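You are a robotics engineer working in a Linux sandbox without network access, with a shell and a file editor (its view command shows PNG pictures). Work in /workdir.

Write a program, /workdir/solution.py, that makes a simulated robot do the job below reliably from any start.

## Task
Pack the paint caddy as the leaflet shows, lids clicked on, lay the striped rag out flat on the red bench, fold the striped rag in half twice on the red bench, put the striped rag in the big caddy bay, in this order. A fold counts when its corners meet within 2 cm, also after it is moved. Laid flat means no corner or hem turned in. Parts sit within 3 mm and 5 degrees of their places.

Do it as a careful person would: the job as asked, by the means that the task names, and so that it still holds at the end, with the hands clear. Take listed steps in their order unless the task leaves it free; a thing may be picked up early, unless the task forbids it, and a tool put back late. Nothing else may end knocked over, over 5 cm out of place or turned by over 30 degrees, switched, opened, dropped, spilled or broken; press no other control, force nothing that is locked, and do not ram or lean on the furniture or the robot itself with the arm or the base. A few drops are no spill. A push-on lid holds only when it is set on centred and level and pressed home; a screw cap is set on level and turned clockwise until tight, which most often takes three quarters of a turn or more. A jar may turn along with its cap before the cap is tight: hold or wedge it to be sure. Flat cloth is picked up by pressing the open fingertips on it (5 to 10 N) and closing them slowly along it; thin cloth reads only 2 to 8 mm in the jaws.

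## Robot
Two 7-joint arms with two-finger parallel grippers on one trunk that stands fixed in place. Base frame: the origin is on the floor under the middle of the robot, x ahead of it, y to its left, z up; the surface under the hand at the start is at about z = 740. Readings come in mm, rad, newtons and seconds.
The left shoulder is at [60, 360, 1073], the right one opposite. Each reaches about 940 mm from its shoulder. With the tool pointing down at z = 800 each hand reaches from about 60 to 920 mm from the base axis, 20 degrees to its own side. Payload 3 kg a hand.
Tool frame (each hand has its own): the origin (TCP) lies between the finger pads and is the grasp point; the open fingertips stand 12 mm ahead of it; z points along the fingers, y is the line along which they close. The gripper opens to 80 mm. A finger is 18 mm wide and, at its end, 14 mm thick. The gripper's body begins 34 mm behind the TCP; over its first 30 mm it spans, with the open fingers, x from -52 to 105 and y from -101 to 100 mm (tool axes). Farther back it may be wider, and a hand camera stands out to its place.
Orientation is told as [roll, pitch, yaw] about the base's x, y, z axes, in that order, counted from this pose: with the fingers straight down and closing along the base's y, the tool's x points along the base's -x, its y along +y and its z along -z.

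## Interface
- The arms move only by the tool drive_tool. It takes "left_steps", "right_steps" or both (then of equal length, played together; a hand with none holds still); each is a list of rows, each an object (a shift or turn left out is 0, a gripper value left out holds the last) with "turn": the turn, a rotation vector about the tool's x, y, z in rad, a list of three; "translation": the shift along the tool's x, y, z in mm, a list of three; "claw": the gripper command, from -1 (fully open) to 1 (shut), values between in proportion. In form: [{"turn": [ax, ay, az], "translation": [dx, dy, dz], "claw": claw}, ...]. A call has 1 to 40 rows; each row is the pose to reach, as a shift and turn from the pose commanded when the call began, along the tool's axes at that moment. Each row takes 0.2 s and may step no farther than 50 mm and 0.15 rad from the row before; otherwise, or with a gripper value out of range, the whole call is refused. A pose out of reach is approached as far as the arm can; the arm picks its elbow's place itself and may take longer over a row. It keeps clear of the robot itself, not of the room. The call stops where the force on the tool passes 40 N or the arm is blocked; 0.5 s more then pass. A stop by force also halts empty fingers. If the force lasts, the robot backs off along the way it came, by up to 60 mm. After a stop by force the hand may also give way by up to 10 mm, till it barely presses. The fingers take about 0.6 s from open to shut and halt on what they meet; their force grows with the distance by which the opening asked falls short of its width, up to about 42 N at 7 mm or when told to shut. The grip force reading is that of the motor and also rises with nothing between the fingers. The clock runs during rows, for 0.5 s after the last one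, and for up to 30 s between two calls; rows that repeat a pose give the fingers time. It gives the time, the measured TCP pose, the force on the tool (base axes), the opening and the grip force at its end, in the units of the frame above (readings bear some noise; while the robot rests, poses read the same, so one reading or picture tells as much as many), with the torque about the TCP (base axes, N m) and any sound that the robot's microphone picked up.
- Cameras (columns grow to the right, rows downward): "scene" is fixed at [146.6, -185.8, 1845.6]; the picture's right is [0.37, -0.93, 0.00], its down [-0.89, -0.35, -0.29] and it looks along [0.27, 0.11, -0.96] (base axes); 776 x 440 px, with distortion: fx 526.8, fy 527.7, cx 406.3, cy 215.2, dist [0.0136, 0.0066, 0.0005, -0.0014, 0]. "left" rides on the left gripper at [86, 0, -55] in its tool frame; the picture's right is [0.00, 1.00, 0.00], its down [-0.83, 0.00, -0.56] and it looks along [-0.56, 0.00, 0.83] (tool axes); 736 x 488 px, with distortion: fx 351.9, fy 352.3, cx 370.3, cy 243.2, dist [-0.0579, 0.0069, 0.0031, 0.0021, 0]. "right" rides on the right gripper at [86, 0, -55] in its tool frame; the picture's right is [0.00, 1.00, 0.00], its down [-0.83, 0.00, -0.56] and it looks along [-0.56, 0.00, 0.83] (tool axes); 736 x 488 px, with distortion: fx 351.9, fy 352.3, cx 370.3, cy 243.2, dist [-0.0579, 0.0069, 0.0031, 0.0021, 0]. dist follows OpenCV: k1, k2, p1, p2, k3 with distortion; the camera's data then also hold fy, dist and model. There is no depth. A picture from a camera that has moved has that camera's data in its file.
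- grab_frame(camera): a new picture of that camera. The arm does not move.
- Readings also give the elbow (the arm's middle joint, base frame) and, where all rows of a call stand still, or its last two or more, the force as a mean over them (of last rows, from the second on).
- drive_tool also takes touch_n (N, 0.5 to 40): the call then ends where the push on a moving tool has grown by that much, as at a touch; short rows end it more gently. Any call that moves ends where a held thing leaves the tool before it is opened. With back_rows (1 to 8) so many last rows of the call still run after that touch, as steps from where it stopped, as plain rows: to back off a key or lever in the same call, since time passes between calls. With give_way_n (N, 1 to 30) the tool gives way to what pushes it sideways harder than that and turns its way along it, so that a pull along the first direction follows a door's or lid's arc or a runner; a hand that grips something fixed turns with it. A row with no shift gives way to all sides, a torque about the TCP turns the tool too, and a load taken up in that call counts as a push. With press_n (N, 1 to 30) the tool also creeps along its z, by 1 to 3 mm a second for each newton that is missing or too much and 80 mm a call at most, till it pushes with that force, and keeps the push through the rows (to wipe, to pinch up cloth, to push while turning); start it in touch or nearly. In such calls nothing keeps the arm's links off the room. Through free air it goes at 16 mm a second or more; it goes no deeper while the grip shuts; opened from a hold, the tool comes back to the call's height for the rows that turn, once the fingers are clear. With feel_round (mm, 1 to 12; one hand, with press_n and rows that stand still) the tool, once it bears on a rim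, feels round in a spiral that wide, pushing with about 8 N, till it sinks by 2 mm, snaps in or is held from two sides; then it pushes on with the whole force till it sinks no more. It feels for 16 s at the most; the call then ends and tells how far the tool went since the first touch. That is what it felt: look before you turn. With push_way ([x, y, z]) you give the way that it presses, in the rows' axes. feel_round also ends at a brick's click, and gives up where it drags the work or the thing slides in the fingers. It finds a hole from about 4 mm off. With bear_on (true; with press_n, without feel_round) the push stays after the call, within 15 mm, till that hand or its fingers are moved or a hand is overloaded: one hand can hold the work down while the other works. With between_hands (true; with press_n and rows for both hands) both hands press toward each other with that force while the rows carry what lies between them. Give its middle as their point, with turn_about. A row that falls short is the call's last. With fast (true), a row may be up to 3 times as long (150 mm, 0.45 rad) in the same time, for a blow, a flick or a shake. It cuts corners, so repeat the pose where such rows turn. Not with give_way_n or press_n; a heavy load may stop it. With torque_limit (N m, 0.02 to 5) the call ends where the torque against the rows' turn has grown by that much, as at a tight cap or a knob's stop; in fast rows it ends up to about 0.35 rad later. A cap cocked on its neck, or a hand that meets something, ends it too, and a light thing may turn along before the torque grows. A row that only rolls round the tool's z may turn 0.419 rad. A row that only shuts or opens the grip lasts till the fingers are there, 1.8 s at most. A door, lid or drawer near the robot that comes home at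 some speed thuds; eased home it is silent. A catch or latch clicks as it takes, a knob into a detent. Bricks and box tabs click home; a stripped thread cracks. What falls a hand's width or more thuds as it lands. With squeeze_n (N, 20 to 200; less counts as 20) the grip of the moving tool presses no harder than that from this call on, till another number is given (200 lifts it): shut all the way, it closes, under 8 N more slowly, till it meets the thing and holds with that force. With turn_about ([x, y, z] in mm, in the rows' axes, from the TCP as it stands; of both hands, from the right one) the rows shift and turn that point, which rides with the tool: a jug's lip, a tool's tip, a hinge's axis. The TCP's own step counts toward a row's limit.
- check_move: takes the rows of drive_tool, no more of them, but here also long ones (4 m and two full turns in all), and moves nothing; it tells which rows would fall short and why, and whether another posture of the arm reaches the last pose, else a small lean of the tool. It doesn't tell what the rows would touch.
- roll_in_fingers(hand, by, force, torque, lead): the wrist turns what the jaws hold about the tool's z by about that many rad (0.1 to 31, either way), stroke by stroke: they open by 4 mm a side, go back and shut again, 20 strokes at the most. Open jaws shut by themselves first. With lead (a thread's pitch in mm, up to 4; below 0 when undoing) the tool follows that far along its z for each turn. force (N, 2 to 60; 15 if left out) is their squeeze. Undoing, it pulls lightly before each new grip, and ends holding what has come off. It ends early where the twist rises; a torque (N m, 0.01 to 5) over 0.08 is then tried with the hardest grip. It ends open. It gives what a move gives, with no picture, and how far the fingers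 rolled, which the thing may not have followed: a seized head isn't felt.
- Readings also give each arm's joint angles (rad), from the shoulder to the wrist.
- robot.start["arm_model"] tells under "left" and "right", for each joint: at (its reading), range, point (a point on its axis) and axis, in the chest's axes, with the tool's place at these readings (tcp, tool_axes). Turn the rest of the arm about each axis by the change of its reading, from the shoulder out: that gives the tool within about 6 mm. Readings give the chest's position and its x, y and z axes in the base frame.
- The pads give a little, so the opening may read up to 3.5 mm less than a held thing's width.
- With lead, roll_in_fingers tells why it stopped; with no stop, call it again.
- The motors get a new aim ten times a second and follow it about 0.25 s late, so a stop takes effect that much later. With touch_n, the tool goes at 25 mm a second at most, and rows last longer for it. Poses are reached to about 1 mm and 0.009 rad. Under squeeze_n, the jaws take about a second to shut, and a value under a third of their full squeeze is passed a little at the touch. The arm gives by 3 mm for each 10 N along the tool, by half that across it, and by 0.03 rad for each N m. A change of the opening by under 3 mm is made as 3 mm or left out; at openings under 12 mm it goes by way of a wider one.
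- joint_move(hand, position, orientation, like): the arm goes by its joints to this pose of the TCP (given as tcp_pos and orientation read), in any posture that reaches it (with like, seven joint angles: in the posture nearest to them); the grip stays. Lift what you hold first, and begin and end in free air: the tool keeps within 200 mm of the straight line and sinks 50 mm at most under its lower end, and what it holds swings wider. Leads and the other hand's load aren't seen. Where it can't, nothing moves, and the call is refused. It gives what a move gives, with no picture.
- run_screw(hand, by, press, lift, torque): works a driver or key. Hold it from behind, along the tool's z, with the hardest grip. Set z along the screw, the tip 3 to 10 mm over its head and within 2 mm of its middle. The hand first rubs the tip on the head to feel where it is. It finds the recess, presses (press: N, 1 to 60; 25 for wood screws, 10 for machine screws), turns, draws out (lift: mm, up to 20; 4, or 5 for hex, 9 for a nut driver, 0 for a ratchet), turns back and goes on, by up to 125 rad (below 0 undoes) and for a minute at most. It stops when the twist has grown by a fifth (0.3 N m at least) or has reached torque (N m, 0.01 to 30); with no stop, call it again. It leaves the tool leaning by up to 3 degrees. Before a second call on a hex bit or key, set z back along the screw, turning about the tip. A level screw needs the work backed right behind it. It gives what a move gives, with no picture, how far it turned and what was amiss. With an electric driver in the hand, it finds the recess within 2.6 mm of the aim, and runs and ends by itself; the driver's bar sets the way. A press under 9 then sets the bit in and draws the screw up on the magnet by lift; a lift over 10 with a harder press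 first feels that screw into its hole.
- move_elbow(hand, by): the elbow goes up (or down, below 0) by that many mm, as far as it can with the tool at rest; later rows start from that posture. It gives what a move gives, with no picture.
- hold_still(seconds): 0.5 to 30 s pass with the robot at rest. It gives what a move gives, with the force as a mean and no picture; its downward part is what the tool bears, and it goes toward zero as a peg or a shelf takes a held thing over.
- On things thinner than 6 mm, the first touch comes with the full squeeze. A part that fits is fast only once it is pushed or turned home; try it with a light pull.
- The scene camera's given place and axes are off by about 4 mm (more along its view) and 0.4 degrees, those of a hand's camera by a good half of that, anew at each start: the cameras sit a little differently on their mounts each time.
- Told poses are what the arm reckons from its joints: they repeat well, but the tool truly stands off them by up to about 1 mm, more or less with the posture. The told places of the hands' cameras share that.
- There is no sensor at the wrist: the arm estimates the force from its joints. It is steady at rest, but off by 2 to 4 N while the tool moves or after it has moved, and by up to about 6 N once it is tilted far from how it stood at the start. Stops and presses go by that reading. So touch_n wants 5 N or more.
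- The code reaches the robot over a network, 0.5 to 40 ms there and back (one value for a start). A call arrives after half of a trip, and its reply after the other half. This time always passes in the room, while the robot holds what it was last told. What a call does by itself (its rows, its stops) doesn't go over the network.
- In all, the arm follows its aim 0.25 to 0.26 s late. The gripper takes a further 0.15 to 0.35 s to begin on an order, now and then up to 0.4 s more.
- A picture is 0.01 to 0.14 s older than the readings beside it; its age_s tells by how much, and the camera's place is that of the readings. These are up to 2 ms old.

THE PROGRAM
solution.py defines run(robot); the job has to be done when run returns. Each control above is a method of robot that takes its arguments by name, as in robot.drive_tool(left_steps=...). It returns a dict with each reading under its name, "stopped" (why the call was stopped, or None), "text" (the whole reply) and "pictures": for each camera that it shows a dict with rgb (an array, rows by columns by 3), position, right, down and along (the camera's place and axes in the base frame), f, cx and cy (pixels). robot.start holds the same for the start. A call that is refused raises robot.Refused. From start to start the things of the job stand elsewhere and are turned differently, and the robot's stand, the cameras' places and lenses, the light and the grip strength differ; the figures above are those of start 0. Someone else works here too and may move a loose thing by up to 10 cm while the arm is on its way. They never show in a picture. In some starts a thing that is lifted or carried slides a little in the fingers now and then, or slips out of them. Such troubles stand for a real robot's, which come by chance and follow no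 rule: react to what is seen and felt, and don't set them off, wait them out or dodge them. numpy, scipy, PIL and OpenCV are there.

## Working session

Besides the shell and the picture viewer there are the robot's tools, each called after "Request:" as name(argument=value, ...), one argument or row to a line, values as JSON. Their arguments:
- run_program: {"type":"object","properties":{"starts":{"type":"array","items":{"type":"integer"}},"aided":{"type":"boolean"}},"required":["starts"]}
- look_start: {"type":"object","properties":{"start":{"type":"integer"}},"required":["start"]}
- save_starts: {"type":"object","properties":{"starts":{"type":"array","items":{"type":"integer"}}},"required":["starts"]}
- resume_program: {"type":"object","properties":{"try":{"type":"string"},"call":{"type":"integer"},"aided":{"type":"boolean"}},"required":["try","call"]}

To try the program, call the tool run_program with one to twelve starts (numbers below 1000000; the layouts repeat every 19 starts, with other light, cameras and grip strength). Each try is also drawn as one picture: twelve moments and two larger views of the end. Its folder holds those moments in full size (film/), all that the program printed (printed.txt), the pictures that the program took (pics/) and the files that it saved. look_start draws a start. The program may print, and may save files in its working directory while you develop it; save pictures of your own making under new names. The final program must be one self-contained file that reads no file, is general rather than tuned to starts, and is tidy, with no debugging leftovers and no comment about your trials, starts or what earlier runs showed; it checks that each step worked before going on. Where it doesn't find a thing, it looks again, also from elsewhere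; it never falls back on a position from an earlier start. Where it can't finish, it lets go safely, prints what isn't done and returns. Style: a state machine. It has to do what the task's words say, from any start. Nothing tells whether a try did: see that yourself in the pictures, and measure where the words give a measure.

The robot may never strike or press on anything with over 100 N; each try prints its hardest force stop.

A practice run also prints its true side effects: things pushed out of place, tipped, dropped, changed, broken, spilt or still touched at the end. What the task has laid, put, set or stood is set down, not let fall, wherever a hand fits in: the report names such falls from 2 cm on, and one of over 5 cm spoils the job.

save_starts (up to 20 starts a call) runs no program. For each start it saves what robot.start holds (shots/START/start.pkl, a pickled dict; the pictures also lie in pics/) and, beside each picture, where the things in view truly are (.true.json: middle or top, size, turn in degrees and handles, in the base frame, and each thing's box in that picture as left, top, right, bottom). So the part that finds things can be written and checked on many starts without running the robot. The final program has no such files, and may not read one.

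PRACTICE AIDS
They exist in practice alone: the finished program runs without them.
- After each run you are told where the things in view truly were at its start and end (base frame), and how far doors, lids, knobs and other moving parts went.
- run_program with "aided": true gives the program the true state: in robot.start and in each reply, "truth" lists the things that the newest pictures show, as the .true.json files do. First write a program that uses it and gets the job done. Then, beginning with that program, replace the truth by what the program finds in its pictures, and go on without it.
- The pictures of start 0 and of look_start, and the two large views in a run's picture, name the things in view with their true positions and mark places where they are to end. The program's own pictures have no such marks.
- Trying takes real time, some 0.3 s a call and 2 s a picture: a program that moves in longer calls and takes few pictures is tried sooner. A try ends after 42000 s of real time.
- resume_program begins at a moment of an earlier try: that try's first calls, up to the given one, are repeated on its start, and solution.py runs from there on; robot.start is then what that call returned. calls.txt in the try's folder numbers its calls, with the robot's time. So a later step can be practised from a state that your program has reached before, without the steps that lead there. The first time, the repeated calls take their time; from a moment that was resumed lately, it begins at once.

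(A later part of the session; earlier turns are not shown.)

```bash
cd /workdir; cat parts/20_sight.py
```

```text
# ---------------------------------------------------------------- pictures

BENCH_Z = 740.0
UNKNOWN, BENCH, RED, WOOD, WHITE, ORANGE, YELLOW, BLUE, GREEN, HIDDEN = range(10)
PAINTS = {"green": GREEN, "blue": BLUE, "yellow": YELLOW, "orange": ORANGE}
BENCH_COLOUR = np.array([1.575, 1.0, 0.91])
CAMERA_PLACE = np.array([86.0, 0.0, -55.0])
CAMERA_AXES = np.array([[0, 1, 0], [-0.8266, 0, -0.5628], [-0.5628, 0, 0.8266]])


def votes(good, bad=-1.0):
    """Score for each class of pixel: 1 for the good ones, 0 where nothing can be seen."""
    table = np.full(HIDDEN + 1, bad, np.float32)
    table[list(good)] = 1.0
    table[HIDDEN] = 0.0
    return table


def white_balance(rgb):
    """Gains that take a camera's colour cast out, from a picture that shows mostly the bench."""
    colours = cv2.blur(np.asarray(rgb, np.float32) / 255, (5, 5))
    hue, saturation, _ = cv2.split(cv2.cvtColor(colours, cv2.COLOR_RGB2HSV))
    reddish = ((hue > 335) | (hue < 18)) & (saturation > 0.25)
    if reddish.mean() < 0.1:
        return np.ones(3)
    gains = BENCH_COLOUR / np.median(colours[reddish], axis=0)
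    return np.clip(gains / gains[1], 0.8, 1.25)


class View:
    """A picture of a hand's camera with its geometry, each pixel classed by its colour."""

    def __init__(self, picture, opening, mount, gains):
        self.smooth = cv2.GaussianBlur((np.asarray(picture["rgb"]) * gains / 255).astype(np.float32), (0, 0), 0.8)
        u, _, vt = np.linalg.svd(np.array([picture[k] for k in ("right", "down", "along")], float))
        self.told = np.array(picture["position"], float), u @ vt
        self.lens = np.array([[picture["f"], 0, picture["cx"]],
                              [0, picture.get("fy", picture["f"]), picture["cy"]], [0, 0, 1.0]])
        self.distortion = np.array(picture.get("dist", np.zeros(5)), float)
        self.remount(mount)
        self.classes = self._classify()
        self._hide_fingers(opening)

    def remount(self, mount):
        """Correct the told pose by a shift and a turn of the camera on its mount."""
        place, axes = self.told
        self.place = place + mount[:3] @ axes
        self.axes = turned(mount[3:]) @ axes

    def _classify(self):
        hue, saturation, value = cv2.split(cv2.cvtColor(self.smooth, cv2.COLOR_RGB2HSV))
        hue = (hue + 60) % 360 - 60
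        reddish = (hue > -25) & (hue < 15) & (saturation > 0.2)
        bench_hue, bench_saturation = 9.0, 0.43
        if reddish.mean() > 0.08:
            bench_hue, bench_saturation = np.median(hue[reddish]), np.median(saturation[reddish])
        warm = np.clip(bench_hue + 5.5, 12.5, 17.0)
        classes = np.full(hue.shape, UNKNOWN, np.uint8)
        classes[(hue > -25) & (hue <= warm + 3)] = BENCH
        classes[(hue > -25) & (hue <= warm) & (saturation > min(bench_saturation + 0.1, 0.56))] = RED
        classes[(hue > 26) & (hue < 62)] = WOOD
        classes[(hue > warm) & (hue < 29) & (saturation > 0.4)] = ORANGE
        classes[(hue > 38) & (hue < 68) & (saturation > np.clip(0.47 - 0.012 * (hue - 42), 0.33, 1))] = YELLOW
        classes[saturation < 0.2] = WHITE
        classes[(hue >= 68) & (hue < 170) & (saturation > 0.13)] = GREEN
        classes[(hue > 190) & (hue < 245) & (saturation > 0.2)] = BLUE
        classes[value < 0.09] = UNKNOWN
        return classes

    def _hide_fingers(self, opening):
        pad = [(-2, 14), (16, 14), (16, -10), (-2, -10)]
        shank = [(3, -8), (16, 14), (29, -34), (29, -45), (8, -45)]
        for side in (-1, 1):
            for outline in (pad, shank):
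                points = np.array([(x, side * (opening / 2 + y), z) for y, z in outline for x in (-12, 12)])
                pixels = self._pixels((points - CAMERA_PLACE) @ CAMERA_AXES.T)
                hull = cv2.convexHull(pixels.round().astype(np.int32))
                cv2.fillConvexPoly(self.classes, hull, HIDDEN)
                cv2.polylines(self.classes, [hull], True, HIDDEN, 10)

    def hide(self, points):
        """Leave out of account the part of the picture that these points span."""
        cv2.fillConvexPoly(self.classes, cv2.convexHull(self.project(points).round().astype(np.int32)), HIDDEN)

    def _pixels(self, local):
        depth = np.maximum(local[..., 2], np.linalg.norm(local[..., :2], axis=-1) / 3 + 1e-6)
        x, y = local[..., 0] / depth, local[..., 1] / depth
        k1, k2, p1, p2, k3 = self.distortion
        r2 = x * x + y * y
        gain = 1 + r2 * (k1 + r2 * (k2 + r2 * k3))
        bent = np.stack([x * gain + 2 * p1 * x * y + p2 * (r2 + 2 * x * x),
                         y * gain + 2 * p2 * x * y + p1 * (r2 + 2 * y * y)], -1)
        return bent * np.diag(self.lens)[:2] + self.lens[:2, 2]

    def project(self, points):
        return self._pixels((np.asarray(points, float) - self.place) @ self.axes.T)

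    def rays(self, pixels):
        pixels = np.asarray(pixels, float).reshape(-1, 1, 2)
        flat = cv2.undistortPoints(pixels, self.lens, self.distortion).reshape(-1, 2)
        return np.column_stack([flat, np.ones(len(flat))]) @ self.axes

    def onto(self, pixels, z):
        """Where the rays of these pixels pass the height z."""
        rays = self.rays(pixels)
        return self.place + rays * ((z - self.place[2]) / rays[:, 2])[:, None]

    def classes_at(self, points):
        column, row = np.moveaxis(self.project(points).round().astype(int), -1, 0)
        rows, columns = self.classes.shape
        inside = (column >= 0) & (column < columns) & (row >= 0) & (row < rows)
        found = self.classes[row.clip(0, rows - 1), column.clip(0, columns - 1)]
        return np.where(inside, found, HIDDEN).astype(np.uint8)

    def colours_at(self, points):
        """Colours at a two-dimensional array of points."""
        return cv2.remap(self.smooth, self.project(points).astype(np.float32), None, cv2.INTER_LINEAR)

    def edges_near(self, points, normals, reach):
        """The sharpest change of colour along the normal of each point, and whether there is one."""
        offsets = np.linspace(-reach, reach, 25)
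        lines = points[:, None] + normals[:, None] * offsets[:, None]
        colours = np.log(self.colours_at(lines) + 0.03)
        slope = np.linalg.norm(ndimage.gaussian_filter1d(colours, 1.2, axis=1, order=1, mode="nearest"), axis=2)
        peak = slope.argmax(axis=1).clip(1, len(offsets) - 2)
        before, top, after = (slope[np.arange(len(points)), peak + k] for k in (-1, 0, 1))
        found = (self.classes_at(lines) != HIDDEN).all(axis=1) & (peak > 2) & (peak < len(offsets) - 3)
        found &= top / (offsets[1] - offsets[0]) > 0.05
        fine = peak + 0.5 * (after - before) / np.maximum(2 * top - before - after, 1e-6)
        return points + normals * np.interp(fine, np.arange(len(offsets)), offsets)[:, None], found


class Grid:
    """Square cells over the bench; the first index runs along x, the second along y."""

    def __init__(self, middle, reach, cell):
        self.cell = cell
        self.half = int(math.ceil(reach / cell))
        self.origin = np.asarray(middle, float)[:2] - self.half * cell
        self.xy = self.origin + cell * np.moveaxis(np.indices((2 * self.half + 1,) * 2), 0, -1)

    def level(self, z):
        return np.dstack([self.xy, np.full(self.xy.shape[:2], float(z))])

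    def read(self, cells, xy):
        index = np.round((np.asarray(xy)[..., :2] - self.origin) / self.cell).astype(int)
        index = index.clip(0, 2 * self.half)
        return cells[index[..., 0], index[..., 1]]


def placed(pose, points):
    """Points of a thing's own frame in the base frame, for its pose (x, y, yaw)."""
    points = np.array(points, float)
    cos, sin = heading(pose[2])
    points[..., :2] = points[..., :2] @ np.array([[cos, sin], [-sin, cos]]) + pose[:2]
    return points


def within(pose, points):
    """Points of the base frame in the frame of a thing at this pose (x, y, yaw)."""
    points = np.array(points, float)
    points[..., :2] -= pose[:2]
    return placed(np.array([0.0, 0.0, -pose[2]]), points)


def patch(x0, x1, y0, y1, nx, ny):
    return np.array([(x, y) for x in np.linspace(x0, x1, nx) for y in np.linspace(y0, y1, ny)])


def border(half_x, half_y, count):
    return np.vstack([patch(-half_x, half_x, -half_y, half_y, *n) for n in ((count, 2), (2, count))])


def match_pattern(views, pattern, z, middle, reach, yaws, cell):
    """Best pose (x, y, yaw) of a flat pattern of (points, votes, weight), and its score up to 1."""
    margin = int(max(np.linalg.norm(points, axis=1).max() for points, _, _ in pattern) / cell) + 2
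    grid = Grid(middle, reach + margin * cell, cell)
    seen = np.array([view.classes_at(grid.level(z)) for view in views])
    shown = np.maximum((seen != HIDDEN).sum(axis=0), 1).astype(np.float32)
    size = len(shown) - 2 * margin
    whole = sum(weight for _, _, weight in pattern)
    layers = [table[seen].sum(axis=0) / shown * (weight / whole / len(points)) for points, table, weight in pattern]
    best = None, -1e9
    for yaw in yaws:
        total = np.zeros((size, size), np.float32)
        for (points, _, _), layer in zip(pattern, layers):
            for i, j in np.round(placed(np.array([0, 0, yaw]), points) / cell).astype(int) + margin:
                total += layer[i:i + size, j:j + size]
        total = cv2.GaussianBlur(total, (0, 0), 0.7)
        i, j = np.unravel_index(total.argmax(), total.shape)
        if total[i, j] > best[1]:
            best = np.array([*grid.xy[i + margin, j + margin], yaw]), float(total[i, j])
    return best


def find_pattern(views, pattern, z, middle, reach):
    """Search for a flat pattern at any turn, first coarsely, then finely."""
    pose, _ = match_pattern(views, pattern, z, middle, reach, np.radians(np.arange(-180, 180, 4)), 4.0)
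    return match_pattern(views, pattern, z, pose, 8, pose[2] + np.radians(np.arange(-4, 4.1, 0.5)), 1.0)


def climb(score, start, steps, rounds):
    """Maximise a score by pattern search, halving the steps each round."""
    best, top = np.array(start, float), score(np.array(start, float))
    steps = np.array(steps, float)
    for _ in range(rounds):
        for _ in range(12):
            before = top
            for step in steps:
                for trial in (best + step, best - step):
                    value = score(trial)
                    if value > top:
                        best, top = trial, value
                        break
            if top == before:
                break
        steps /= 2
    return best, top


# ---------------------------------------------------------------- caddy and brush
# The caddy's frame: x runs along the holes toward the orange one, y toward the big bay.

CADDY_HALF = np.array([142.0, 167.0])
CADDY_TOP, CADDY_FLOOR, SLOT_FLOOR = BENCH_Z + 36, BENCH_Z + 6, BENCH_Z + 20
HOLES = {"green": (-102.0, -75.0), "blue": (-34.0, -75.0), "yellow": (34.0, -75.0), "orange": (102.0, -75.0)}
SLOT_MIDDLE = np.array([0.0, -138.0])
BAY_MIDDLE, BAY_HALF = np.array([0.0, 69.0]), np.array([136.0, 92.0])
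NOT_WOOD = votes((BENCH, RED, WHITE, BLUE, UNKNOWN))
CADDY_PATTERN = [(patch(x - 19, x + 19, -42, -32, 5, 2), votes([PAINTS[paint]]), 1.0)
                 for paint, (x, _) in HOLES.items()]
CADDY_PATTERN += [(border(139, 164, 12), votes([WOOD]), 3.0), (border(147, 172, 12), NOT_WOOD, 1.5),
                  (patch(-68, 68, -40, -28, 3, 2), votes([WOOD]), 1.0)]

# The brush's frame: x runs toward the bristles.
BRUSH_THICK = 16.0
BRUSH_SIDE = np.array([(-104, 7.0), (-70, 9.7), (-18, 6.8), (25, 18.5), (104, 19.0)])


def along_brush(x0, x1, count, offset):
    xs = np.linspace(x0, x1, count)
    ys = np.interp(xs, *BRUSH_SIDE.T) + offset
    return np.vstack([np.column_stack([xs, ys]), np.column_stack([xs, -ys])])


BRUSH_PATTERN = [(along_brush(-100, 22, 16, -3), votes([RED]), 3.0),
                 (along_brush(-100, 10, 10, 6), votes((BENCH, WOOD, WHITE, UNKNOWN)), 1.0),
                 (patch(28, 55, -16, 16, 4, 4), votes([WHITE]), 2.0),
                 (patch(62, 98, -16, 16, 4, 4), votes((WOOD, YELLOW)), 2.0),
                 (along_brush(28, 56, 3, 4), votes((BENCH, RED, WOOD, ORANGE, UNKNOWN)), 0.5)]


def edge_line(start, end, z, gap):
    """Rows of (x, y, z, normal x, normal y) along a straight edge."""
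    start, end = np.array(start, float), np.array(end, float)
    count = max(int(norm(end - start) / gap), 1)
    along = unit(end - start)
    return [(*(start + (end - start) * (k + 0.5) / count), z, along[1], -along[0]) for k in range(count)]


def edge_box(x0, x1, y0, y1, z, gap):
    corners = [(x0, y0), (x1, y0), (x1, y1), (x0, y1)]
    return [row for k in range(4) for row in edge_line(corners[k - 1], corners[k], z, gap)]


def caddy_edges():
    rows = edge_box(-142, 142, -167, 167, CADDY_TOP, 9) + edge_box(-136, 136, -23, 161, CADDY_TOP, 12)
    rows += edge_box(-136, 136, -161, -115, CADDY_TOP, 12)
    for x, y in HOLES.values():
        rows += edge_box(x - 22, x + 22, -44.5, -29.5, CADDY_TOP, 5)
        rows += [(*((x, y) + 27.2 * heading(a)), CADDY_TOP, *heading(a)) for a in np.arange(24) * math.pi / 12]
    return np.array(rows)


def brush_edges():
    """Edges of the brush, their heights counted from its middle."""
    rows = edge_line((25, -15), (25, 15), 6.5, 2.5) + edge_line((58, -15), (58, 15), 8.0, 2.5)
    for side in (np.array([1, 1]), np.array([1, -1])):
        for start, end in zip(BRUSH_SIDE, BRUSH_SIDE[1:]):
            rows += edge_line(start * side, end * side, 5.0, 6)
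    return np.array(rows)


CADDY_EDGES, BRUSH_EDGES = caddy_edges(), brush_edges()


def trace_edges(view, pose, edges, reach, blockers=()):
    """The model's edge points that show in a picture, and the pixels where they show."""
    normals = placed(np.array([0, 0, pose[2]]), np.column_stack([edges[:, 3:], np.zeros(len(edges))]))
    points, usable = view.edges_near(placed(pose, edges[:, :3]), normals, reach)
    for thing in blockers:
        usable &= ~thing.covers(view.place, points - view.place, 4.0)
    return edges[usable], view.project(points[usable])


def edge_errors(view, pose, edges, pixels):
    if not len(edges):
        return np.zeros(0)
    seen = within(pose, view.onto(pixels, edges[:, 2]))
    return ((seen[:, :2] - edges[:, :2]) * edges[:, 3:]).sum(axis=1)


def fit_edges(view, pose, edges, blockers=()):
    """Refine a pose (x, y, yaw) on edges; also tells how many points bear it out along x and y."""
    start = pose
    for reach in (3.5, 2.5):
        found, pixels = trace_edges(view, pose, edges, reach, blockers)
        pose = least_squares(
            lambda p: np.concatenate([edge_errors(view, p, found, pixels), (p - start) * (0.1, 0.1, 10)]),
            pose, loss="soft_l1" if reach > 3 else "cauchy", f_scale=0.4, x_scale=(1, 1, 0.01)).x
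    agreeing = found[abs(edge_errors(view, pose, found, pixels)) < 0.8]
    return pose, (agreeing[:, 3:] ** 2).sum(axis=0), len(agreeing) / max(len(found), 1)


def calibrate(views, pose, depth):
    """How a camera truly sits on its mount, and the caddy's pose, from several views of the caddy.

    The search begins with the camera shifted by a depth along its view.
    """
    def errors(values):
        parts = [values[3:6] / 4, values[6:] / 0.01]
        for view, (found, pixels) in zip(views, traces):
            view.remount(values[3:])
            parts.append(edge_errors(view, values[:3], found, pixels))
        return np.concatenate(parts)

    values = np.array([*pose, 0, 0, depth, 0, 0, 0])
    for view in views:
        view.remount(values[3:])
    yaws = pose[2] + np.radians(np.arange(-2, 2.1, 0.5))
    guesses = [match_pattern([view], CADDY_PATTERN, CADDY_TOP, pose, 14, yaws, 1.0)[0] for view in views]
    guesses = [fit_edges(view, guess, CADDY_EDGES)[0] for view, guess in zip(views, guesses)]
    for reach, loss in ((3.5, "soft_l1"), (3.5, "soft_l1"), (3.0, "cauchy"), (2.5, "cauchy")):
        traces = [trace_edges(view, guess, CADDY_EDGES, reach) for view, guess in zip(views, guesses)]
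        values = least_squares(errors, values, loss=loss, f_scale=0.4,
                               x_scale=(1, 1, 0.01, 1, 1, 1, 0.005, 0.005, 0.005)).x
        left = errors(values)[6:]
        guesses = [values[:3]] * len(views)
    return values[3:], values[:3], float(np.mean(abs(left) < 0.8)) if len(left) > 200 else 0.0


# ---------------------------------------------------------------- pots and lids

SIZES = {"pot": (26.0, 62.0), "lid": (29.0, 15.0)}
POT_BAND = (-19.0, 16.5)
GLARED = {GREEN: [WHITE], BLUE: [WHITE], YELLOW: [WHITE, WOOD], ORANGE: [WHITE, UNKNOWN]}
TINTED = {GREEN: [], BLUE: [], YELLOW: [WOOD, UNKNOWN], ORANGE: [WOOD, UNKNOWN]}
BLANK, PAINTED, GLOSSY, PLAIN, RING = range(5)


class Thing:
    """A pot, lid or brush: its middle, and its axes as columns (z is up when it stands)."""

    def __init__(self, kind, paint, middle, axes=np.eye(3)):
        self.kind, self.paint = kind, paint
        self.middle, self.axes = np.array(middle, float), axes

    @property
    def name(self):
        return self.kind, self.paint

    @property
    def tilt(self):
        return math.acos(np.clip(self.axes[2, 2], -1, 1))

    def moved(self, shift, turn=np.zeros(3)):
        return Thing(self.kind, self.paint, self.middle + shift, turned(turn) @ self.axes)

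    def carried(self, place, axes):
        """The thing, given in a tool's frame, in the base frame."""
        return Thing(self.kind, self.paint, place + axes @ self.middle, axes @ self.axes)

    def held(self, place, axes):
        """The thing in the frame of a tool at this pose."""
        return self.carried(-axes.T @ place, axes.T)

    def _pierce(self, eye, rays, radius):
        """Heights along the axis at which rays enter and leave a tube, and which of them meet it."""
        eye, rays = (eye - self.middle) @ self.axes, rays @ self.axes
        a = rays[:, 0] ** 2 + rays[:, 1] ** 2 + 1e-9
        b = rays[:, :2] @ eye[:2]
        room = b * b - a * (eye[:2] @ eye[:2] - radius ** 2)
        root = np.sqrt(np.maximum(room, 0))
        return eye[2] + rays[:, 2] * (-b - root) / a, eye[2] + rays[:, 2] * (-b + root) / a, room > 0

    def covers(self, eye, rays, grown=0.0):
        radius, height = SIZES[self.kind]
        enter, leave, met = self._pierce(eye, rays, radius + grown)
        half = height / 2 + grown
        return met & (np.minimum(enter, leave) < half) & (np.maximum(enter, leave) > -half)

    def render(self, eye, rays):
        """What each ray should show: a painted side, a glossy top, plain white, or the ring just around."""
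        radius, height = SIZES[self.kind]
        parts = np.where(self.covers(eye, rays, 3.0), RING, BLANK)
        body = self.covers(eye, rays)
        enter = self._pierce(eye, rays, radius)[0]
        parts[body] = PAINTED
        if self.kind == "lid":
            parts[body & (abs(enter) > height / 2)] = GLOSSY
            return parts
        parts[body & (enter > POT_BAND[1])] = PLAIN
        parts[body & (enter < POT_BAND[0])] = BLANK
        enter, leave, met = self._pierce(eye, rays, radius - 2.5)
        mouth = met & (enter > height / 2) & (leave < height / 2)
        parts[mouth] = np.where(leave[mouth] < height / 2 - 7, GLOSSY, BLANK)
        return parts

    def contours(self, eye):
        """Points of its edges as seen from this place, and the edges' directions, in its own frame."""
        radius, height = SIZES[self.kind]
        eye = (eye - self.middle) @ self.axes
        facing, span = bearing(eye), math.acos(min(radius / norm(eye[:2]), 1.0))
        far, near = np.arange(span, 2 * math.pi - span, 0.1), np.arange(0.15 - span, span - 0.15, 0.1)
        if self.kind == "pot":
            arcs = [(radius, height / 2, far), (radius - 2, height / 2, near)]
            arcs += [(radius, z, near) for z in POT_BAND]
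        else:
            arcs = [(radius - 0.5, height / 2, far), (radius, -height / 2, near)]
        rows = [(*(r * heading(facing + a)), z, *heading(facing + a + math.pi / 2), 0)
                for r, z, angles in arcs for a in angles]
        rows += [(*(radius * heading(facing + a)), z, 0, 0, 1) for a in (-span, span) if span > 0.5
                 for z in np.arange(max(2 - height / 2, POT_BAND[0]), height / 2 - 1, 2.5)]
        return np.array(rows)[:, :3], np.array(rows)[:, 3:]

    def snapped(self, view, freedoms, above=-np.inf):
        """The pose that these (shift, turn) freedoms give on a picture's edges, and the share that agree."""
        freedoms = np.array(freedoms)

        def posed(amounts):
            return self.moved(*np.split(amounts @ freedoms, 2))

        def errors(amounts):
            thing = posed(amounts)
            gaps = ((thing.middle + local @ thing.axes.T - seen) * normals).sum(axis=1)
            return np.concatenate([gaps[found], 0.3 * amounts])

        amounts = np.zeros(len(freedoms))
        for reach, loss in ((4.5, "soft_l1"), (3.0, "cauchy"), (2.0, "cauchy")):
            thing = posed(amounts)
            local, tangents = thing.contours(view.place)
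            points = thing.middle + local @ thing.axes.T
            normals = np.cross(tangents @ thing.axes.T, points - view.place)
            normals /= np.linalg.norm(normals, axis=1)[:, None]
            seen, found = view.edges_near(points, normals, reach)
            shown = (view.classes_at(points) != HIDDEN) & (points[:, 2] > above)
            found &= shown
            amounts = least_squares(errors, amounts, loss=loss, f_scale=0.4).x
        agreeing = np.sum(abs(errors(amounts)[:found.sum()]) < 0.8)
        return posed(amounts), agreeing / max(shown.sum(), 20)

    def outline(self):
        """Points over its top and rims, to keep clear of."""
        if self.kind == "brush":
            local = [(x, y, BRUSH_THICK / 2) for x, y in along_brush(-104, 104, 18, 0)]
        else:
            radius, height = SIZES[self.kind]
            local = [(*(r * heading(a)), z) for a in np.arange(20) * math.pi / 10
                     for r, z in ((radius, height / 2), (radius / 2, height / 2), (radius, 0), (radius, -height / 2))]
        return self.middle + np.array(local) @ self.axes.T


class Likeness:
    """Compares a pot or lid at trial poses with the pixels around a place in some pictures."""

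    def __init__(self, views, thing, reach, grain):
        self.paint = PAINTS[thing.paint]
        self.table = np.stack([np.zeros(HIDDEN + 1), votes([self.paint]), votes([self.paint]), votes([WHITE]),
                               -0.5 * votes([self.paint], 0.0)])
        self.table[GLOSSY, GLARED[self.paint]] = -0.1
        self.table[PLAIN, TINTED[self.paint]] = 0.5
        self.table[PAINTED, WOOD] = 0.0 if self.paint == YELLOW else -1.0
        self.samples = []
        for view in views:
            sight = unit(thing.middle - view.place)
            across = unit(np.cross(sight, view.axes[1]))
            offsets = Grid((0, 0), reach, grain).xy.reshape(-1, 2)
            offsets = offsets[np.linalg.norm(offsets, axis=1) <= reach]
            points = thing.middle + offsets @ np.array([across, np.cross(sight, across)])
            self.samples.append((view.place, points - view.place, view.classes_at(points)))

    def score(self, thing):
        return sum(self.table[thing.render(eye, rays), seen].sum() for eye, rays, seen in self.samples)

    def fit(self, thing, steps, rounds):
        """The best pose that steps of (shift, turn) lead to, and its score."""
        change, score = climb(lambda c: self.score(thing.moved(c[:3], c[3:])), np.zeros(6), steps, rounds)
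        return thing.moved(change[:3], change[3:]), score

    def mouth_end_on(self, pot):
        """The pot, turned end for end if paint shows in its base or its mouth is all white."""
        def paint_in_mouth(thing):
            seen = np.concatenate([seen[thing.render(eye, rays) == GLOSSY] for eye, rays, seen in self.samples])
            return np.sum(seen == self.paint) - 0.25 * np.sum(seen == WHITE)

        other = pot.moved(np.zeros(3), math.pi * pot.axes[:, 1])
        return other if paint_in_mouth(other) > paint_in_mouth(pot) + 25 else pot

    def quality(self, thing):
        """From 0 to 1: how surely the pictures show this thing at this pose."""
        parts = np.concatenate([thing.render(eye, rays) for eye, rays, _ in self.samples])
        seen = np.concatenate([seen for _, _, seen in self.samples])
        around = np.concatenate([thing.covers(eye, rays, 9.0) & ~thing.covers(eye, rays, 4.0)
                                 for eye, rays, _ in self.samples])

        def share(where, wanted):
            shown = seen[where & (seen != HIDDEN)]
            return float(np.isin(shown, wanted).mean()) if len(shown) > 0.45 * where.sum() else 0.0

        coloured = (parts == PAINTED) | (parts == GLOSSY)
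        sure = share(coloured, self.paint)
        glared = share(parts == GLOSSY, GLARED[self.paint]) * np.sum(parts == GLOSSY) / max(coloured.sum(), 1)
        quality = sure + min(0.6 * glared, 4 * sure) - max(share(around, self.paint) - 0.25, 0.0)
        rim = share(parts == PLAIN, [WHITE] + TINTED[self.paint])
        return min(quality, 0.4 + rim) if thing.kind == "pot" else quality


def shifts(step, *directions):
    return [np.concatenate([step * np.asarray(d, float), np.zeros(3)]) for d in directions]


def turns(step, *directions):
    return [np.concatenate([np.zeros(3), step * np.asarray(d, float)]) for d in directions]


LEVEL = np.eye(3)[:2]


def paint_spots(view, paint, z, middle, reach):
    """Places at the height z where a picture shows a blob of this paint, the likeliest first."""
    grid = Grid(middle, reach + 60, 4.0)
    seen = view.classes_at(grid.level(z))
    mask = (seen == PAINTS[paint]).astype(np.float32)
    blob = cv2.GaussianBlur(mask, (0, 0), 4) - cv2.GaussianBlur(mask, (0, 0), 12)
    ground = cv2.GaussianBlur(np.isin(seen, (BENCH, RED, WOOD)).astype(np.float32), (0, 0), 12)
    peaks = (blob > 0.22) & (blob == ndimage.maximum_filter(blob, 9)) & (ground > 0.15)
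    peaks &= np.linalg.norm(grid.xy - middle[:2], axis=2) < reach
    return grid.xy[peaks][np.argsort(-(blob + 0.5 * ground)[peaks])][:5]
```

```bash
cd /workdir; cat parts/10_motion.py parts/30_cell.py parts/90_main.py
```

```text
import contextlib
import enum
import itertools
import math

import cv2
import numpy as np
from scipy import ndimage
from scipy.optimize import least_squares
from scipy.spatial.transform import Rotation

HANDS = ("left", "right")
OTHER = {"left": "right", "right": "left"}
SIDE = {"left": 1.0, "right": -1.0}
UP = np.array([0.0, 0.0, 1.0])
FINGERS_DOWN = np.diag([-1.0, 1.0, -1.0])
TIP = 12.0
JAW = 80.0
SHOULDER = {hand: np.array([60.0, 360.0 * SIDE[hand], 1073.0]) for hand in HANDS}
WRIST_NEAR, WRIST_FAR, LEAST_BEND = 235.0, 700.0, -0.5
HAND_HULL = np.array([(x, side * y, z) for x, y, z in (
    (0, 36, TIP), (0, 56, -15), (-52, 101, -34), (0, 101, -34), (40, 101, -34), (108, 30, -34), (-85, 30, -100),
    (85, 30, -100), (-85, 85, -100), (0, 85, -100), (85, 85, -100), (-85, 85, -150), (85, 85, -150), (-85, 85, -200),
    (85, 85, -200), (-85, 85, -250), (85, 85, -250)) for side in (-1, 1)])


class Setback(Exception):
    """A step did not work as it should."""


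def attitude(yaw=0.0, pitch=0.0, roll=0.0):
    """Tool axes (as columns) for an orientation in the robot's convention."""
    return Rotation.from_euler("xyz", [roll, pitch, yaw]).as_matrix() @ FINGERS_DOWN


def turned(vector):
    return Rotation.from_rotvec(vector).as_matrix()


def turn_between(a, b):
    """Rotation vector, in the axes of a, that takes the axes a to the axes b."""
    return Rotation.from_matrix(a.T @ b).as_rotvec()


def wrap(angle, period=2 * math.pi):
    return (angle + period / 2) % period - period / 2


def heading(angle):
    return np.array([math.cos(angle), math.sin(angle)])


def bearing(vector):
    return math.atan2(vector[1], vector[0])


def norm(vector):
    return float(np.linalg.norm(vector))


def unit(vector):
    return np.asarray(vector, float) / max(norm(vector), 1e-9)


def at(xy, z):
    return np.array([xy[0], xy[1], z], float)


def wrist_from_shoulder(hand, place, axes):
    """How far the wrist lies from the shoulder along the tool and across it, with the tool at this pose."""
    arm = np.asarray(place, float) - 207 * axes[:, 2] - SHOULDER[hand]
    along = arm @ axes[:, 2]
    return along, np.sqrt(np.maximum((arm * arm).sum(axis=-1) - along ** 2, 0)) - 88


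def stretch(hand, place, axes=FINGERS_DOWN):
    return np.hypot(*wrist_from_shoulder(hand, place, axes))


def wrist_bend(hand, place, axes):
    """About what the arm's sixth joint reads with the tool at this pose."""
    along, across = wrist_from_shoulder(hand, place, axes)
    span = np.maximum(np.hypot(along, across), 1)
    return np.arctan2(across, along) - np.arccos(np.minimum((47620 + span ** 2) / (785.6 * span), 1)) - 0.212


def angles(hand, place, axes):
    """Yaw, pitch and roll of a pose, the yaw wound as the wrist can take it, and the wrist's twist."""
    roll, pitch, yaw = Rotation.from_matrix(axes @ FINGERS_DOWN).as_euler("xyz")
    outward = bearing(place - 207 * axes[:, 2] - SHOULDER[hand])
    twist = wrap(SIDE[hand] * (yaw - outward) + 0.785)
    return np.array([outward + SIDE[hand] * (twist - 0.785), pitch, roll]), twist


def in_reach(hand, place, axes, spare=0.0):
    return (WRIST_NEAR <= stretch(hand, place, axes) <= WRIST_FAR - spare
            and abs(angles(hand, place, axes)[1]) < 2.7)


def clearance(place, axes, opening, points):
    """How far the hand at this pose stays from points that stand on the bench."""
    x, y, z = ((points - place) @ axes).T
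    y, half = abs(y), opening / 2
    parts = [(-10, 10, half, half + 16, TIP), (-11, 11, half, half + 28, -15),
             (-52, 40, -1e3, 101, -34), (40, 108, -1e3, 30, -34), (-85, 85, -1e3, 85, -100)]
    return min(np.max([x0 - x, x - x1, y0 - y, y - y1, 2 * (z - front)], axis=0).min()
               for x0, x1, y0, y1, front in parts)


def lowest_of_hand(place, axes, opening):
    corners = [(x, y * side, z) for side in (-1, 1) for x, y, z in (
        (-9, opening / 2 + 14, TIP), (9, opening / 2 + 14, TIP), (-52, 101, -34), (40, 101, -34), (105, 30, -34))]
    return float((place + np.array(corners) @ axes.T)[:, 2].min())


class Arms:
    """Moves the hands through poses given in the base frame."""

    def __init__(self, robot):
        self.robot = robot
        self.reading = robot.start
        self.aim = {hand: self.pose(hand) for hand in HANDS}
        self.heard = ""
        self.stuck = set()
        self.tolerance = 6.0

    def pose(self, hand):
        roll, pitch, yaw = self.reading[hand + "_orientation"]
        return np.array(self.reading[hand + "_tcp_pos"], float), attitude(yaw, pitch, roll)

    def place(self, hand):
        return self.pose(hand)[0]

    def width(self, hand):
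        return float(self.reading[hand + "_gripper_width"])

    def force(self, hand):
        return np.array(self.reading[hand + "_contact_force"], float)

    def is_cramped(self, hand):
        joints = self.reading[hand + "_joint angles"]
        return hand in self.stuck or abs(joints[2]) > 1.0 or abs(joints[4]) > 1.4 or joints[5] < 0.1

    def _steps(self, hand, poses):
        origin, axes = self.aim[hand]
        steps = []
        for place, facing, opening in poses:
            step = {"translation": (axes.T @ (place - origin)).tolist(), "turn": turn_between(axes, facing).tolist()}
            if opening is not None:
                step["claw"] = float(np.clip(1 - 2 * opening / JAW, -1, 1))
            steps.append(step)
        return steps

    def allows(self, hand, route):
        steps = self._steps(hand, [(place, axes, None) for place, axes in route])
        return "short" not in self.robot.check_move(**{hand + "_steps": steps})["text"]

    def play(self, rows, **options):
        """Play rows of (place, axes, opening or None) for each hand; true if a wanted touch ended them."""
        for first in range(0, len(next(iter(rows.values()))), 40):
            part = {hand: poses[first:first + 40] for hand, poses in rows.items()}
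            steps = {hand + "_steps": self._steps(hand, poses) for hand, poses in part.items()}
            self.reading = self.robot.drive_tool(**steps, **options)
            stopped, text = self.reading["stopped"], self.reading["text"]
            self.heard += "".join(line for line in text.splitlines() if line.startswith("heard"))
            missed = 0.0
            for hand, poses in part.items():
                (place, facing, _), (here, axes) = poses[-1], self.pose(hand)
                off = max(norm(here - place), 125 * norm(turn_between(axes, facing)))
                self.aim[hand] = (here, axes) if stopped or off > 5 or "press_n" in options else (place, facing)
                missed = max(missed, off)
            if stopped and "touch_n" in options and "the force on the tool" in stopped:
                return True
            if stopped:
                raise Setback(f"the move was stopped ({stopped})")
            if "out of reach" in text and missed > self.tolerance:
                self.stuck |= {hand for hand in part if f"{hand} hand out of reach" in text}
                raise Setback("a hand fell short of its aim")
        return False

    def unwind(self, hand, place, axes):
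        """Go to a pose in free air by the joints, ending with the elbow up."""
        (yaw, pitch, roll), twist = angles(hand, place, axes)
        like = [-SIDE[hand] * bearing(place - SHOULDER[hand]), -0.1, 0.0, 2.2, 0.0, 1.0 + pitch, twist - 0.785]
        self.reading = self.robot.joint_move(hand=hand, position=place.tolist(), like=[float(q) for q in like],
                                             orientation=[float(roll), float(pitch), float(wrap(yaw))])
        self.aim[hand] = self.pose(hand)
        self.stuck.discard(hand)

    def route(self, hand, place, axes, height):
        """Poses that lead up to a height, across, round the shoulder if need be, and down to a pose."""
        start, facing = self.aim[hand]
        first, last = at(start, max(start[2], height)), at(place, max(place[2], height))
        before, after = angles(hand, first, facing)[0], angles(hand, last, axes)[0]
        route = [(first, facing)]
        for share in np.arange(1, 6) / 6:
            via, turn = first + share * (last - first), attitude(*(before + share * (after - before)))
            while stretch(hand, via, turn) < WRIST_NEAR + 10:
                via = via + 5 * unit(at(via - SHOULDER[hand], 0))
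            route.append((via, turn))
        return route + [(last, axes), (np.asarray(place, float), axes)]

    def travel(self, routes, speed=240.0, spin=0.7, opening=None, **options):
        """Take hands along routes of (place, axes) together, easing in and out."""
        legs = {}
        for hand, route in routes.items():
            poses = [self.aim[hand]] + [(np.asarray(p, float), a) for p, a in route]
            times = [max(norm(b[0] - a[0]) / speed, norm(turn_between(a[1], b[1])) / spin, 1e-6)
                     for a, b in zip(poses, poses[1:])]
            legs[hand] = poses, np.concatenate([[0.0], np.cumsum(times)])
        needed = max(times[-1] for _, times in legs.values()) / 0.2
        count = 1
        while True:
            index = np.arange(count)
            pace = np.minimum(1.0, (np.minimum(index, index[::-1]) + 1) * 0.4)
            if pace.sum() >= needed:
                break
            count += 1
        rows = {}
        for hand, (poses, times) in legs.items():
            rows[hand] = []
            gap = opening.get(hand) if isinstance(opening, dict) else opening
            for t in np.cumsum(pace) / pace.sum() * times[-1]:
                k = int(np.clip(np.searchsorted(times, t) - 1, 0, len(poses) - 2))
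                share = (t - times[k]) / (times[k + 1] - times[k])
                (p, a), (q, b) = poses[k], poses[k + 1]
                rows[hand].append((p + share * (q - p), a @ turned(share * turn_between(a, b)), gap))
        return self.play(rows, **options)

    def move(self, hand, place, axes=None, **options):
        return self.travel({hand: [(place, self.aim[hand][1] if axes is None else axes)]}, **options)

    def jaws(self, hands, openings, **options):
        """Step the fingers through these openings with the hands at rest."""
        return self.play({hand: [(*self.aim[hand], gap) for gap in openings] for hand in hands}, **options)


# ---------------------------------------------------------------- the workplace

class State(enum.Enum):
    SURVEY = enum.auto()
    CHOOSE = enum.auto()
    SEARCH = enum.auto()
    NUDGE = enum.auto()
    PICK = enum.auto()
    SET_DOWN = enum.auto()
    SEAT_POT = enum.auto()
    FIT_LID = enum.auto()
    LAY_BRUSH = enum.auto()
    TRIM_BRUSH = enum.auto()
    CHECK_CADDY = enum.auto()
    READ_RAG = enum.auto()
    HANG_RAG = enum.auto()
    SPAN_RAG = enum.auto()
    SPREAD_RAG = enum.auto()
    SMOOTH_RAG = enum.auto()
    DRAW_RAG = enum.auto()
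    FOLD_ONCE = enum.auto()
    FOLD_TWICE = enum.auto()
    UNCURL_RAG = enum.auto()
    TURN_RAG = enum.auto()
    STOW_RAG = enum.auto()
    CENTRE_RAG = enum.auto()
    CHECK_BAY = enum.auto()
    RECOVER = enum.auto()
    GIVE_UP = enum.auto()
    DONE = enum.auto()


BENCH_HALF = np.array([350.0, 625.0])
BARE = (BENCH, RED)
NOT_BARE = votes(set(range(HIDDEN)) - set(BARE))
BENCH_PATTERN = [(border(*(BENCH_HALF + gap), 30), votes(BARE) if gap < 0 else NOT_BARE, 1.0) for gap in (-14, -4, 4, 14)]
# The leaflet's frame: the origin is the middle of its lower edge, and it leans back along x.
PAPER = votes((WHITE, WOOD))
LEAFLET_PATTERN = [(patch(4, 16, -204, 204, 2, 24), PAPER, 3.0), (patch(60, 180, -200, 200, 3, 10), PAPER, 2.0),
                   (patch(-14, -5, -204, 204, 2, 24), votes(BARE), 3.0),
                   (patch(4, 60, -218, 218, 5, 2), votes(BARE), 1.5)]
LEAFLET_SLOPE, LEAFLET_TOP = 1.9, BENCH_Z + 265
LEAFLET_POINTS = np.array([(x, y, min(BENCH_Z + 10 + LEAFLET_SLOPE * x, LEAFLET_TOP))
                           for x, y in patch(0, 195, -210, 210, 14, 22)])
CADDY_POINTS = np.array([at(xy, CADDY_TOP) for xy in np.vstack(
    [border(139, 164, 36), patch(-139, 139, -112, -26, 28, 7)])])
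OVERVIEWS = [{"left": ((572, 150, 1180), (0, 0.75, 0)), "right": ((586, -380, 1184), (0, 0.8, 0))},
             {"left": ((570, 360, 1180), (0, 0.4, 0)), "right": ((510, -220, 1180), (0, 0.4, 0))},
             {"left": ((668, 450, 1126), (-0.3, 0.55, 0)), "right": ((460, -80, 1150), (0.3, 0.6, 0))}]
PARKING = {"left": (np.array([400.0, 680.0, 1000.0]), attitude(0.5)),
           "right": (np.array([560.0, -400.0, 1070.0]), attitude(0.0, 0.35, 0.45))}


class Workplace:
    """The robot, and what it has found out about the bench and the things on it."""

    def __init__(self, robot):
        self.robot = robot
        self.arms = Arms(robot)
        self.mounts, self.gains, self.doubts = {}, {}, 0
        self.bench = self.caddy = self.leaflet = None
        self.things = {}
        self.packed = set()
        self.busy = []
        self.grid = Grid((620, 0), 760, 4.0)
        self.bare = np.zeros(self.grid.xy.shape[:2], bool)
        self.clutter = np.zeros((0, 3))

    def look(self, hand):
        picture = self.robot.grab_frame(camera=hand)["pictures"][hand]
        if hand not in self.gains:
            self.gains[hand] = white_balance(picture["rgb"])
        return View(picture, self.arms.width(hand), self.mounts.get(hand, np.zeros(6)), self.gains[hand])

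    def look_at(self, hand, target, distance, axes):
        """Point the hand's camera at a place from this distance and take a picture."""
        place = target - axes @ (CAMERA_PLACE + distance * CAMERA_AXES[2])
        outward = unit(at(place - SHOULDER[hand], 0))
        for _ in range(60):
            span = stretch(hand, place, axes)
            if WRIST_NEAR + 15 < span < WRIST_FAR - 10 and clearance(place, axes, JAW, self.obstacles()) > 25:
                break
            place = place + (8 * outward if span <= WRIST_NEAR + 15 else 3 * UP - 8 * outward)
        self.go(hand, place, axes, opening=JAW)
        return self.look(hand)

    def overview(self, number):
        """A picture from each hand, high above the bench; each number gives other points of view."""
        rounds, index = divmod(number, len(OVERVIEWS))
        aside = 25.0 * min(rounds, 1) * heading(math.pi + 1.2 * math.sin(2.4 * rounds))
        self.arms.travel({hand: self.way(hand, place + at(aside, 0), attitude(*turn))
                          for hand, (place, turn) in OVERVIEWS[index].items()}, opening=JAW)
        return [self.look(hand) for hand in HANDS]

    def goal(self, name):
        """A pot, a lid or the brush where the leaflet shows it."""
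        kind, paint = name
        spot, z = {"pot": (HOLES.get(paint), CADDY_FLOOR + 31), "lid": (HOLES.get(paint), CADDY_FLOOR + 60),
                   "brush": (SLOT_MIDDLE, SLOT_FLOOR + BRUSH_THICK / 2)}[kind]
        return Thing(kind, paint, at(placed(self.caddy, spot), z), turned(UP * self.caddy[2]))

    def ground(self, xy):
        """Height of what a thing at this place stands on."""
        local = within(self.caddy, xy[:2])
        if (abs(local) > CADDY_HALF).any():
            return BENCH_Z
        return CADDY_FLOOR if (abs(local - BAY_MIDDLE) < BAY_HALF).all() else CADDY_TOP

    def on_bench(self, points, margin):
        return (abs(within(self.bench, points)[..., :2]) < BENCH_HALF - margin).all(axis=-1)

    def beside_caddy(self, points):
        """Distance of points from the caddy's sides."""
        return np.linalg.norm(np.maximum(abs(within(self.caddy, points)[..., :2]) - CADDY_HALF, 0), axis=-1)

    def beside_leaflet(self, points):
        local = within(self.leaflet, points)[..., :2] - (100, 0)
        return np.linalg.norm(np.maximum(abs(local) - (100, 210), 0), axis=-1)

    def room(self, points):
        """Distance of points from the bench's edges, the caddy and the leaflet."""
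        inside = (BENCH_HALF - abs(within(self.bench, points)[..., :2])).min(axis=-1)
        return np.min([inside, self.beside_caddy(points), self.beside_leaflet(points)], axis=0)

    def above_furniture(self, points):
        """How well points in space keep clear of the caddy and the leaflet."""
        height = points[..., 2]
        before = (height - BENCH_Z - 10) / LEAFLET_SLOPE - within(self.leaflet, points)[..., 0]
        leaflet = np.max([self.beside_leaflet(points), before, height - LEAFLET_TOP], axis=0) - 11
        return np.minimum(leaflet, np.maximum(self.beside_caddy(points), 2 * (height - CADDY_TOP)))

    def obstacles(self, without=None):
        parts = [self.clutter, np.array([[0.0, 0.0, 0.0]])]
        parts += [thing.outline() for name, thing in self.things.items() if name != without]
        parts += [self.goal(name).outline() for name in self.packed if name != without]
        parts += [placed(pose, points) for pose, points in ((self.caddy, CADDY_POINTS), (self.leaflet, LEAFLET_POINTS))
                  if pose is not None]
        return np.vstack(parts)

    def lifted(self, place, axes, opening):
        """The lowest place above this one at which the hand is clear of everything."""
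        points = self.obstacles()
        while clearance(place, axes, opening, points) < 6:
            place = place + 2 * UP
        return place

    def way(self, hand, place, axes, load=None):
        """The lowest route on which the hand and its load pass over everything."""
        points = self.obstacles(load.name if load else None)
        start = self.arms.aim[hand][0]
        floor = BENCH_Z + 60 if norm((place - start)[:2]) > 15 else BENCH_Z
        for height in np.arange(max(min(start[2], place[2]), floor), BENCH_Z + 330, 10).tolist() + [BENCH_Z + 330]:
            route = self.arms.route(hand, place, axes, height)
            poses = [(p + share * (q - p), a @ turned(share * turn_between(a, b)))
                     for (p, a), (q, b) in zip(route, route[1:-1]) for share in (0.0, 0.25, 0.5, 0.75, 1.0)]
            if all(self._passes(*pose, points, load) for pose in poses):
                break
        return route

    @staticmethod
    def _passes(place, axes, points, load):
        points = points[(abs(points - place)[:, :2] < 230).all(axis=1) & (points[:, 2] > place[2] - 130)]
        if load is not None:
            shape = load.carried(place, axes).outline()
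            low, high = shape.min(axis=0) - (20, 20, 16), shape.max(axis=0) + (20, 20, 1e3)
            if low[2] < BENCH_Z + 10 or ((points > low) & (points < high)).all(axis=1).any():
                return False
        return not len(points) or min(clearance(place, axes, gap, points) for gap in (0, JAW)) > 24

    def go(self, hand, place, axes, load=None, opening=None):
        """Take a hand to a pose while the other one, unless it holds the rag, gets out of its way."""
        routes = {hand: self.way(hand, place, axes, load)}
        other = OTHER[hand]
        aside, facing = PARKING[other]
        aside = aside + (0, SIDE[other] * max(420 - SIDE[other] * (aside - place)[1], 0), 0)
        if other not in self.busy and norm(self.arms.aim[other][0] - aside) > 20:
            routes[other] = self.way(other, aside, facing)
        self.arms.travel(routes, opening={hand: opening})

    def find_furniture(self, views):
        """Find the bench, the caddy and the leaflet, and blank out the last two; true if all are known."""
        if self.bench is None:
            bench, score = match_pattern(views, BENCH_PATTERN, BENCH_Z, (650, 0), 300,
                                         np.radians(np.arange(-16, 16.1, 1)), 4.0)
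            if score < 0.2:
                return False
            self.bench = bench
        caddy, score = max((find_pattern([view], CADDY_PATTERN, CADDY_TOP, self.bench, 520) for view in views[1::2]),
                           key=lambda found: found[1])
        if score < 0.45:
            return False
        self.caddy = caddy
        for view in views:
            self.hide_caddy(view)
        if self.leaflet is None:
            leaflet, score = match_pattern(views, LEAFLET_PATTERN, BENCH_Z, self.bench, 520,
                                           self.bench[2] + np.radians(np.arange(-40, 40.1, 2)), 4.0)
            if score < 0.3 or not self.on_bench(placed(leaflet, (100, 0)), 60):
                return False
            self.leaflet = leaflet
        for view in views:
            self.hide_leaflet(view)
        return True

    def hide_caddy(self, view):
        view.hide(placed(self.caddy, [at(xy, z) for xy in border(*CADDY_HALF, 6) for z in (BENCH_Z, CADDY_TOP)]))

    def hide_leaflet(self, view):
        view.hide(placed(self.leaflet, np.vstack([LEAFLET_POINTS, np.minimum(LEAFLET_POINTS, BENCH_Z)])))

    def find_caddy_from_above(self):
        """Look down into the big bay and note where the caddy is; gives the picture."""
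        for distance in (330, 430):
            view = self.look_at("right", at(placed(self.caddy, BAY_MIDDLE + (50, 0)), CADDY_FLOOR), distance,
                                attitude(self.caddy[2], 0.5))
            pose, score = find_pattern([view], CADDY_PATTERN, CADDY_TOP, self.caddy, 130)
            if score > 0.3:
                self.caddy = fit_edges(view, pose, CADDY_EDGES)[0]
                return view
        raise Setback("the caddy is not to be seen")

    def calibrate_camera(self, hand):
        """Find how the hand's camera sits on its mount by looking at the caddy from several sides."""
        target = at(placed(self.caddy, (-20, -50 if hand == "right" else 20)), CADDY_TOP)
        outward = bearing(target - SHOULDER[hand])
        stands = {"right": ((0.8, 0.35, 330), (0.0, 0.0, 240), (-0.8, 0.35, 300)),
                  "left": ((0.6, 0.0, 400), (0.0, -0.2, 330), (-0.6, 0.0, 400))}[hand]
        views = [self.look_at(hand, target, distance + 25 * self.doubts, attitude(outward + yaw, pitch))
                 for yaw, pitch, distance in stands]
        mount, caddy, agreement = max((calibrate(views, self.caddy, depth) for depth in range(-12, 13, 6)),
                                      key=lambda fit: fit[2])
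        if agreement < (0.76 if hand == "right" else 0.58) - 0.08 * self.doubts or norm(mount[:3]) > 22:
            self.doubts += 1
            raise Setback(f"the {hand} camera's pictures of the caddy disagree")
        self.mounts[hand] = mount
        if hand == "right":
            self.caddy = caddy

    def confirm_caddy(self, view, load=None):
        """Refine the caddy's pose in a close picture; false if it is not where it was."""
        blockers = [self.goal(name) for name in self.packed] + ([load] if load else [])
        pose, support, agreement = fit_edges(view, self.caddy, CADDY_EDGES, [b for b in blockers if b.kind in SIZES])
        needed = (0, 21) if load and load.kind == "brush" else (8, 30)
        if (support < needed).any() or agreement < 0.55 or norm((pose - self.caddy)[:2]) > 6:
            return False
        if support[0] > 15:
            self.caddy = pose
        return True

    def map_bench(self, views):
        """Note where the bench is bare, and take whatever else lies on it for a heap of cloth."""
        cells = self.grid.level(BENCH_Z)
        seen = np.array([view.classes_at(cells) for view in views])
        usable = self.on_bench(cells, 8) & (self.beside_caddy(cells) > 6) & (self.beside_leaflet(cells) > 6)
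        self.bare = np.isin(seen, BARE).any(axis=0)
        for thing in self.things.values():
            index = np.round((thing.outline()[:, 1::-1] - self.grid.origin[::-1]) / self.grid.cell).astype(np.int32)
            under = cv2.fillConvexPoly(np.zeros(self.bare.shape, np.uint8), cv2.convexHull(index), 1)
            self.bare |= ndimage.binary_dilation(under, iterations=2)
        heap = ndimage.binary_opening(usable & ~self.bare & (seen != HIDDEN).any(axis=0), iterations=4)
        blobs, count = ndimage.label(heap)
        pale = ndimage.sum_labels((seen == WHITE).any(axis=0), blobs, np.arange(count + 1)) * self.grid.cell ** 2
        heap &= pale[blobs] > 4000
        depth = ndimage.distance_transform_edt(heap) * self.grid.cell
        self.clutter = np.dstack([self.grid.xy, BENCH_Z + np.minimum(8 + 1.6 * depth, 65)])[::2, ::2][heap[::2, ::2]]
        self.bare = usable & ~heap & (seen != HIDDEN).any(axis=0)

    def retreat(self):
        """Lift the free hands clear, and bring an arm that is stuck or cramped back to an easy posture."""
        arms = self.arms
        for hand in sorted(set(HANDS) - set(self.busy), key=lambda h: -arms.place(h)[2]):
            for outward in (0, 40):
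                place = arms.aim[hand][0]
                apart = at(place - arms.aim[OTHER[hand]][0], 0)
                clear = at(place + unit(apart) * np.clip(290 - norm(apart), 0, 50), max(place[2], BENCH_Z + 170))
                with contextlib.suppress(Setback):
                    if norm(clear - place) > 1:
                        arms.move(hand, clear + outward * unit(at(place - SHOULDER[hand], 0)))
                    break
        for hand in HANDS:
            if hand not in self.busy and arms.is_cramped(hand) and arms.place(hand)[2] > BENCH_Z + 75:
                with contextlib.suppress(self.robot.Refused):
                    arms.unwind(hand, *PARKING[hand])


# ---------------------------------------------------------------- the job

RAG_STEPS = ("laid out flat", "folded once", "folded twice, corner on corner", "neatly in the big bay")
MOST_SETBACKS, MOST_STEPS = 100, 1500
# What a picture that shows nothing useful may raise when it is measured.
UNREADABLE = (ValueError, IndexError, cv2.error)


def run_states(site, steps, state):
    """Go from state to state till one is reached that is not among these steps."""
    setbacks = 0
    for _ in range(MOST_STEPS):
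        if state not in steps:
            return state
        print(f"{site.arms.reading['time']:5.0f} s: {state.name}")
        try:
            state = steps[state]()
        except (Setback, site.robot.Refused, *UNREADABLE) as trouble:
            print(f"Setback: {trouble}")
            setbacks += 1
            state = State.RECOVER if setbacks < MOST_SETBACKS else State.GIVE_UP
    return State.GIVE_UP


def give_up(robot, packer, folder):
    """Put down what is held, take the hands away and tell what is left undone."""
    for step in (packer.let_go, folder.recover):
        try:
            step()
        except (Setback, robot.Refused) as trouble:
            print(f"Setback while letting go: {trouble}")
    undone = [f"the {title(name)} is not in its place" for name in PARTS if name not in packer.site.packed]
    undone += [f"the rag is not {step}" for step in RAG_STEPS[folder.done:]]
    print("Not done: " + "; ".join(undone) + ".")


def run(robot):
    site = Workplace(robot)
    packer, folder = Packer(site), Folder(site)
    packing = {State.SURVEY: packer.survey, State.CHOOSE: packer.choose, State.SEARCH: packer.search,
               State.NUDGE: packer.nudge, State.PICK: packer.pick, State.SET_DOWN: packer.set_down,
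               State.SEAT_POT: packer.seat_pot, State.FIT_LID: packer.fit_lid, State.LAY_BRUSH: packer.lay_brush,
               State.TRIM_BRUSH: packer.trim_brush, State.CHECK_CADDY: packer.check_caddy,
               State.RECOVER: packer.recover}
    folding = {State.READ_RAG: folder.read_rag, State.HANG_RAG: folder.hang_rag, State.SPAN_RAG: folder.span_rag,
               State.SPREAD_RAG: folder.spread_rag, State.SMOOTH_RAG: folder.smooth_rag, State.DRAW_RAG: folder.draw_rag,
               State.FOLD_ONCE: folder.fold_over, State.FOLD_TWICE: folder.fold_over,
               State.UNCURL_RAG: folder.uncurl_rag, State.TURN_RAG: folder.turn_rag, State.STOW_RAG: folder.stow_rag,
               State.CENTRE_RAG: folder.centre_rag, State.CHECK_BAY: folder.check_bay, State.RECOVER: folder.recover}
    state = run_states(site, packing, State.SURVEY)
    state = run_states(site, folding, state)
    if state is State.DONE:
        print("Done: the caddy is packed, and the rag lies folded in its big bay.")
    else:
        give_up(robot, packer, folder)
```

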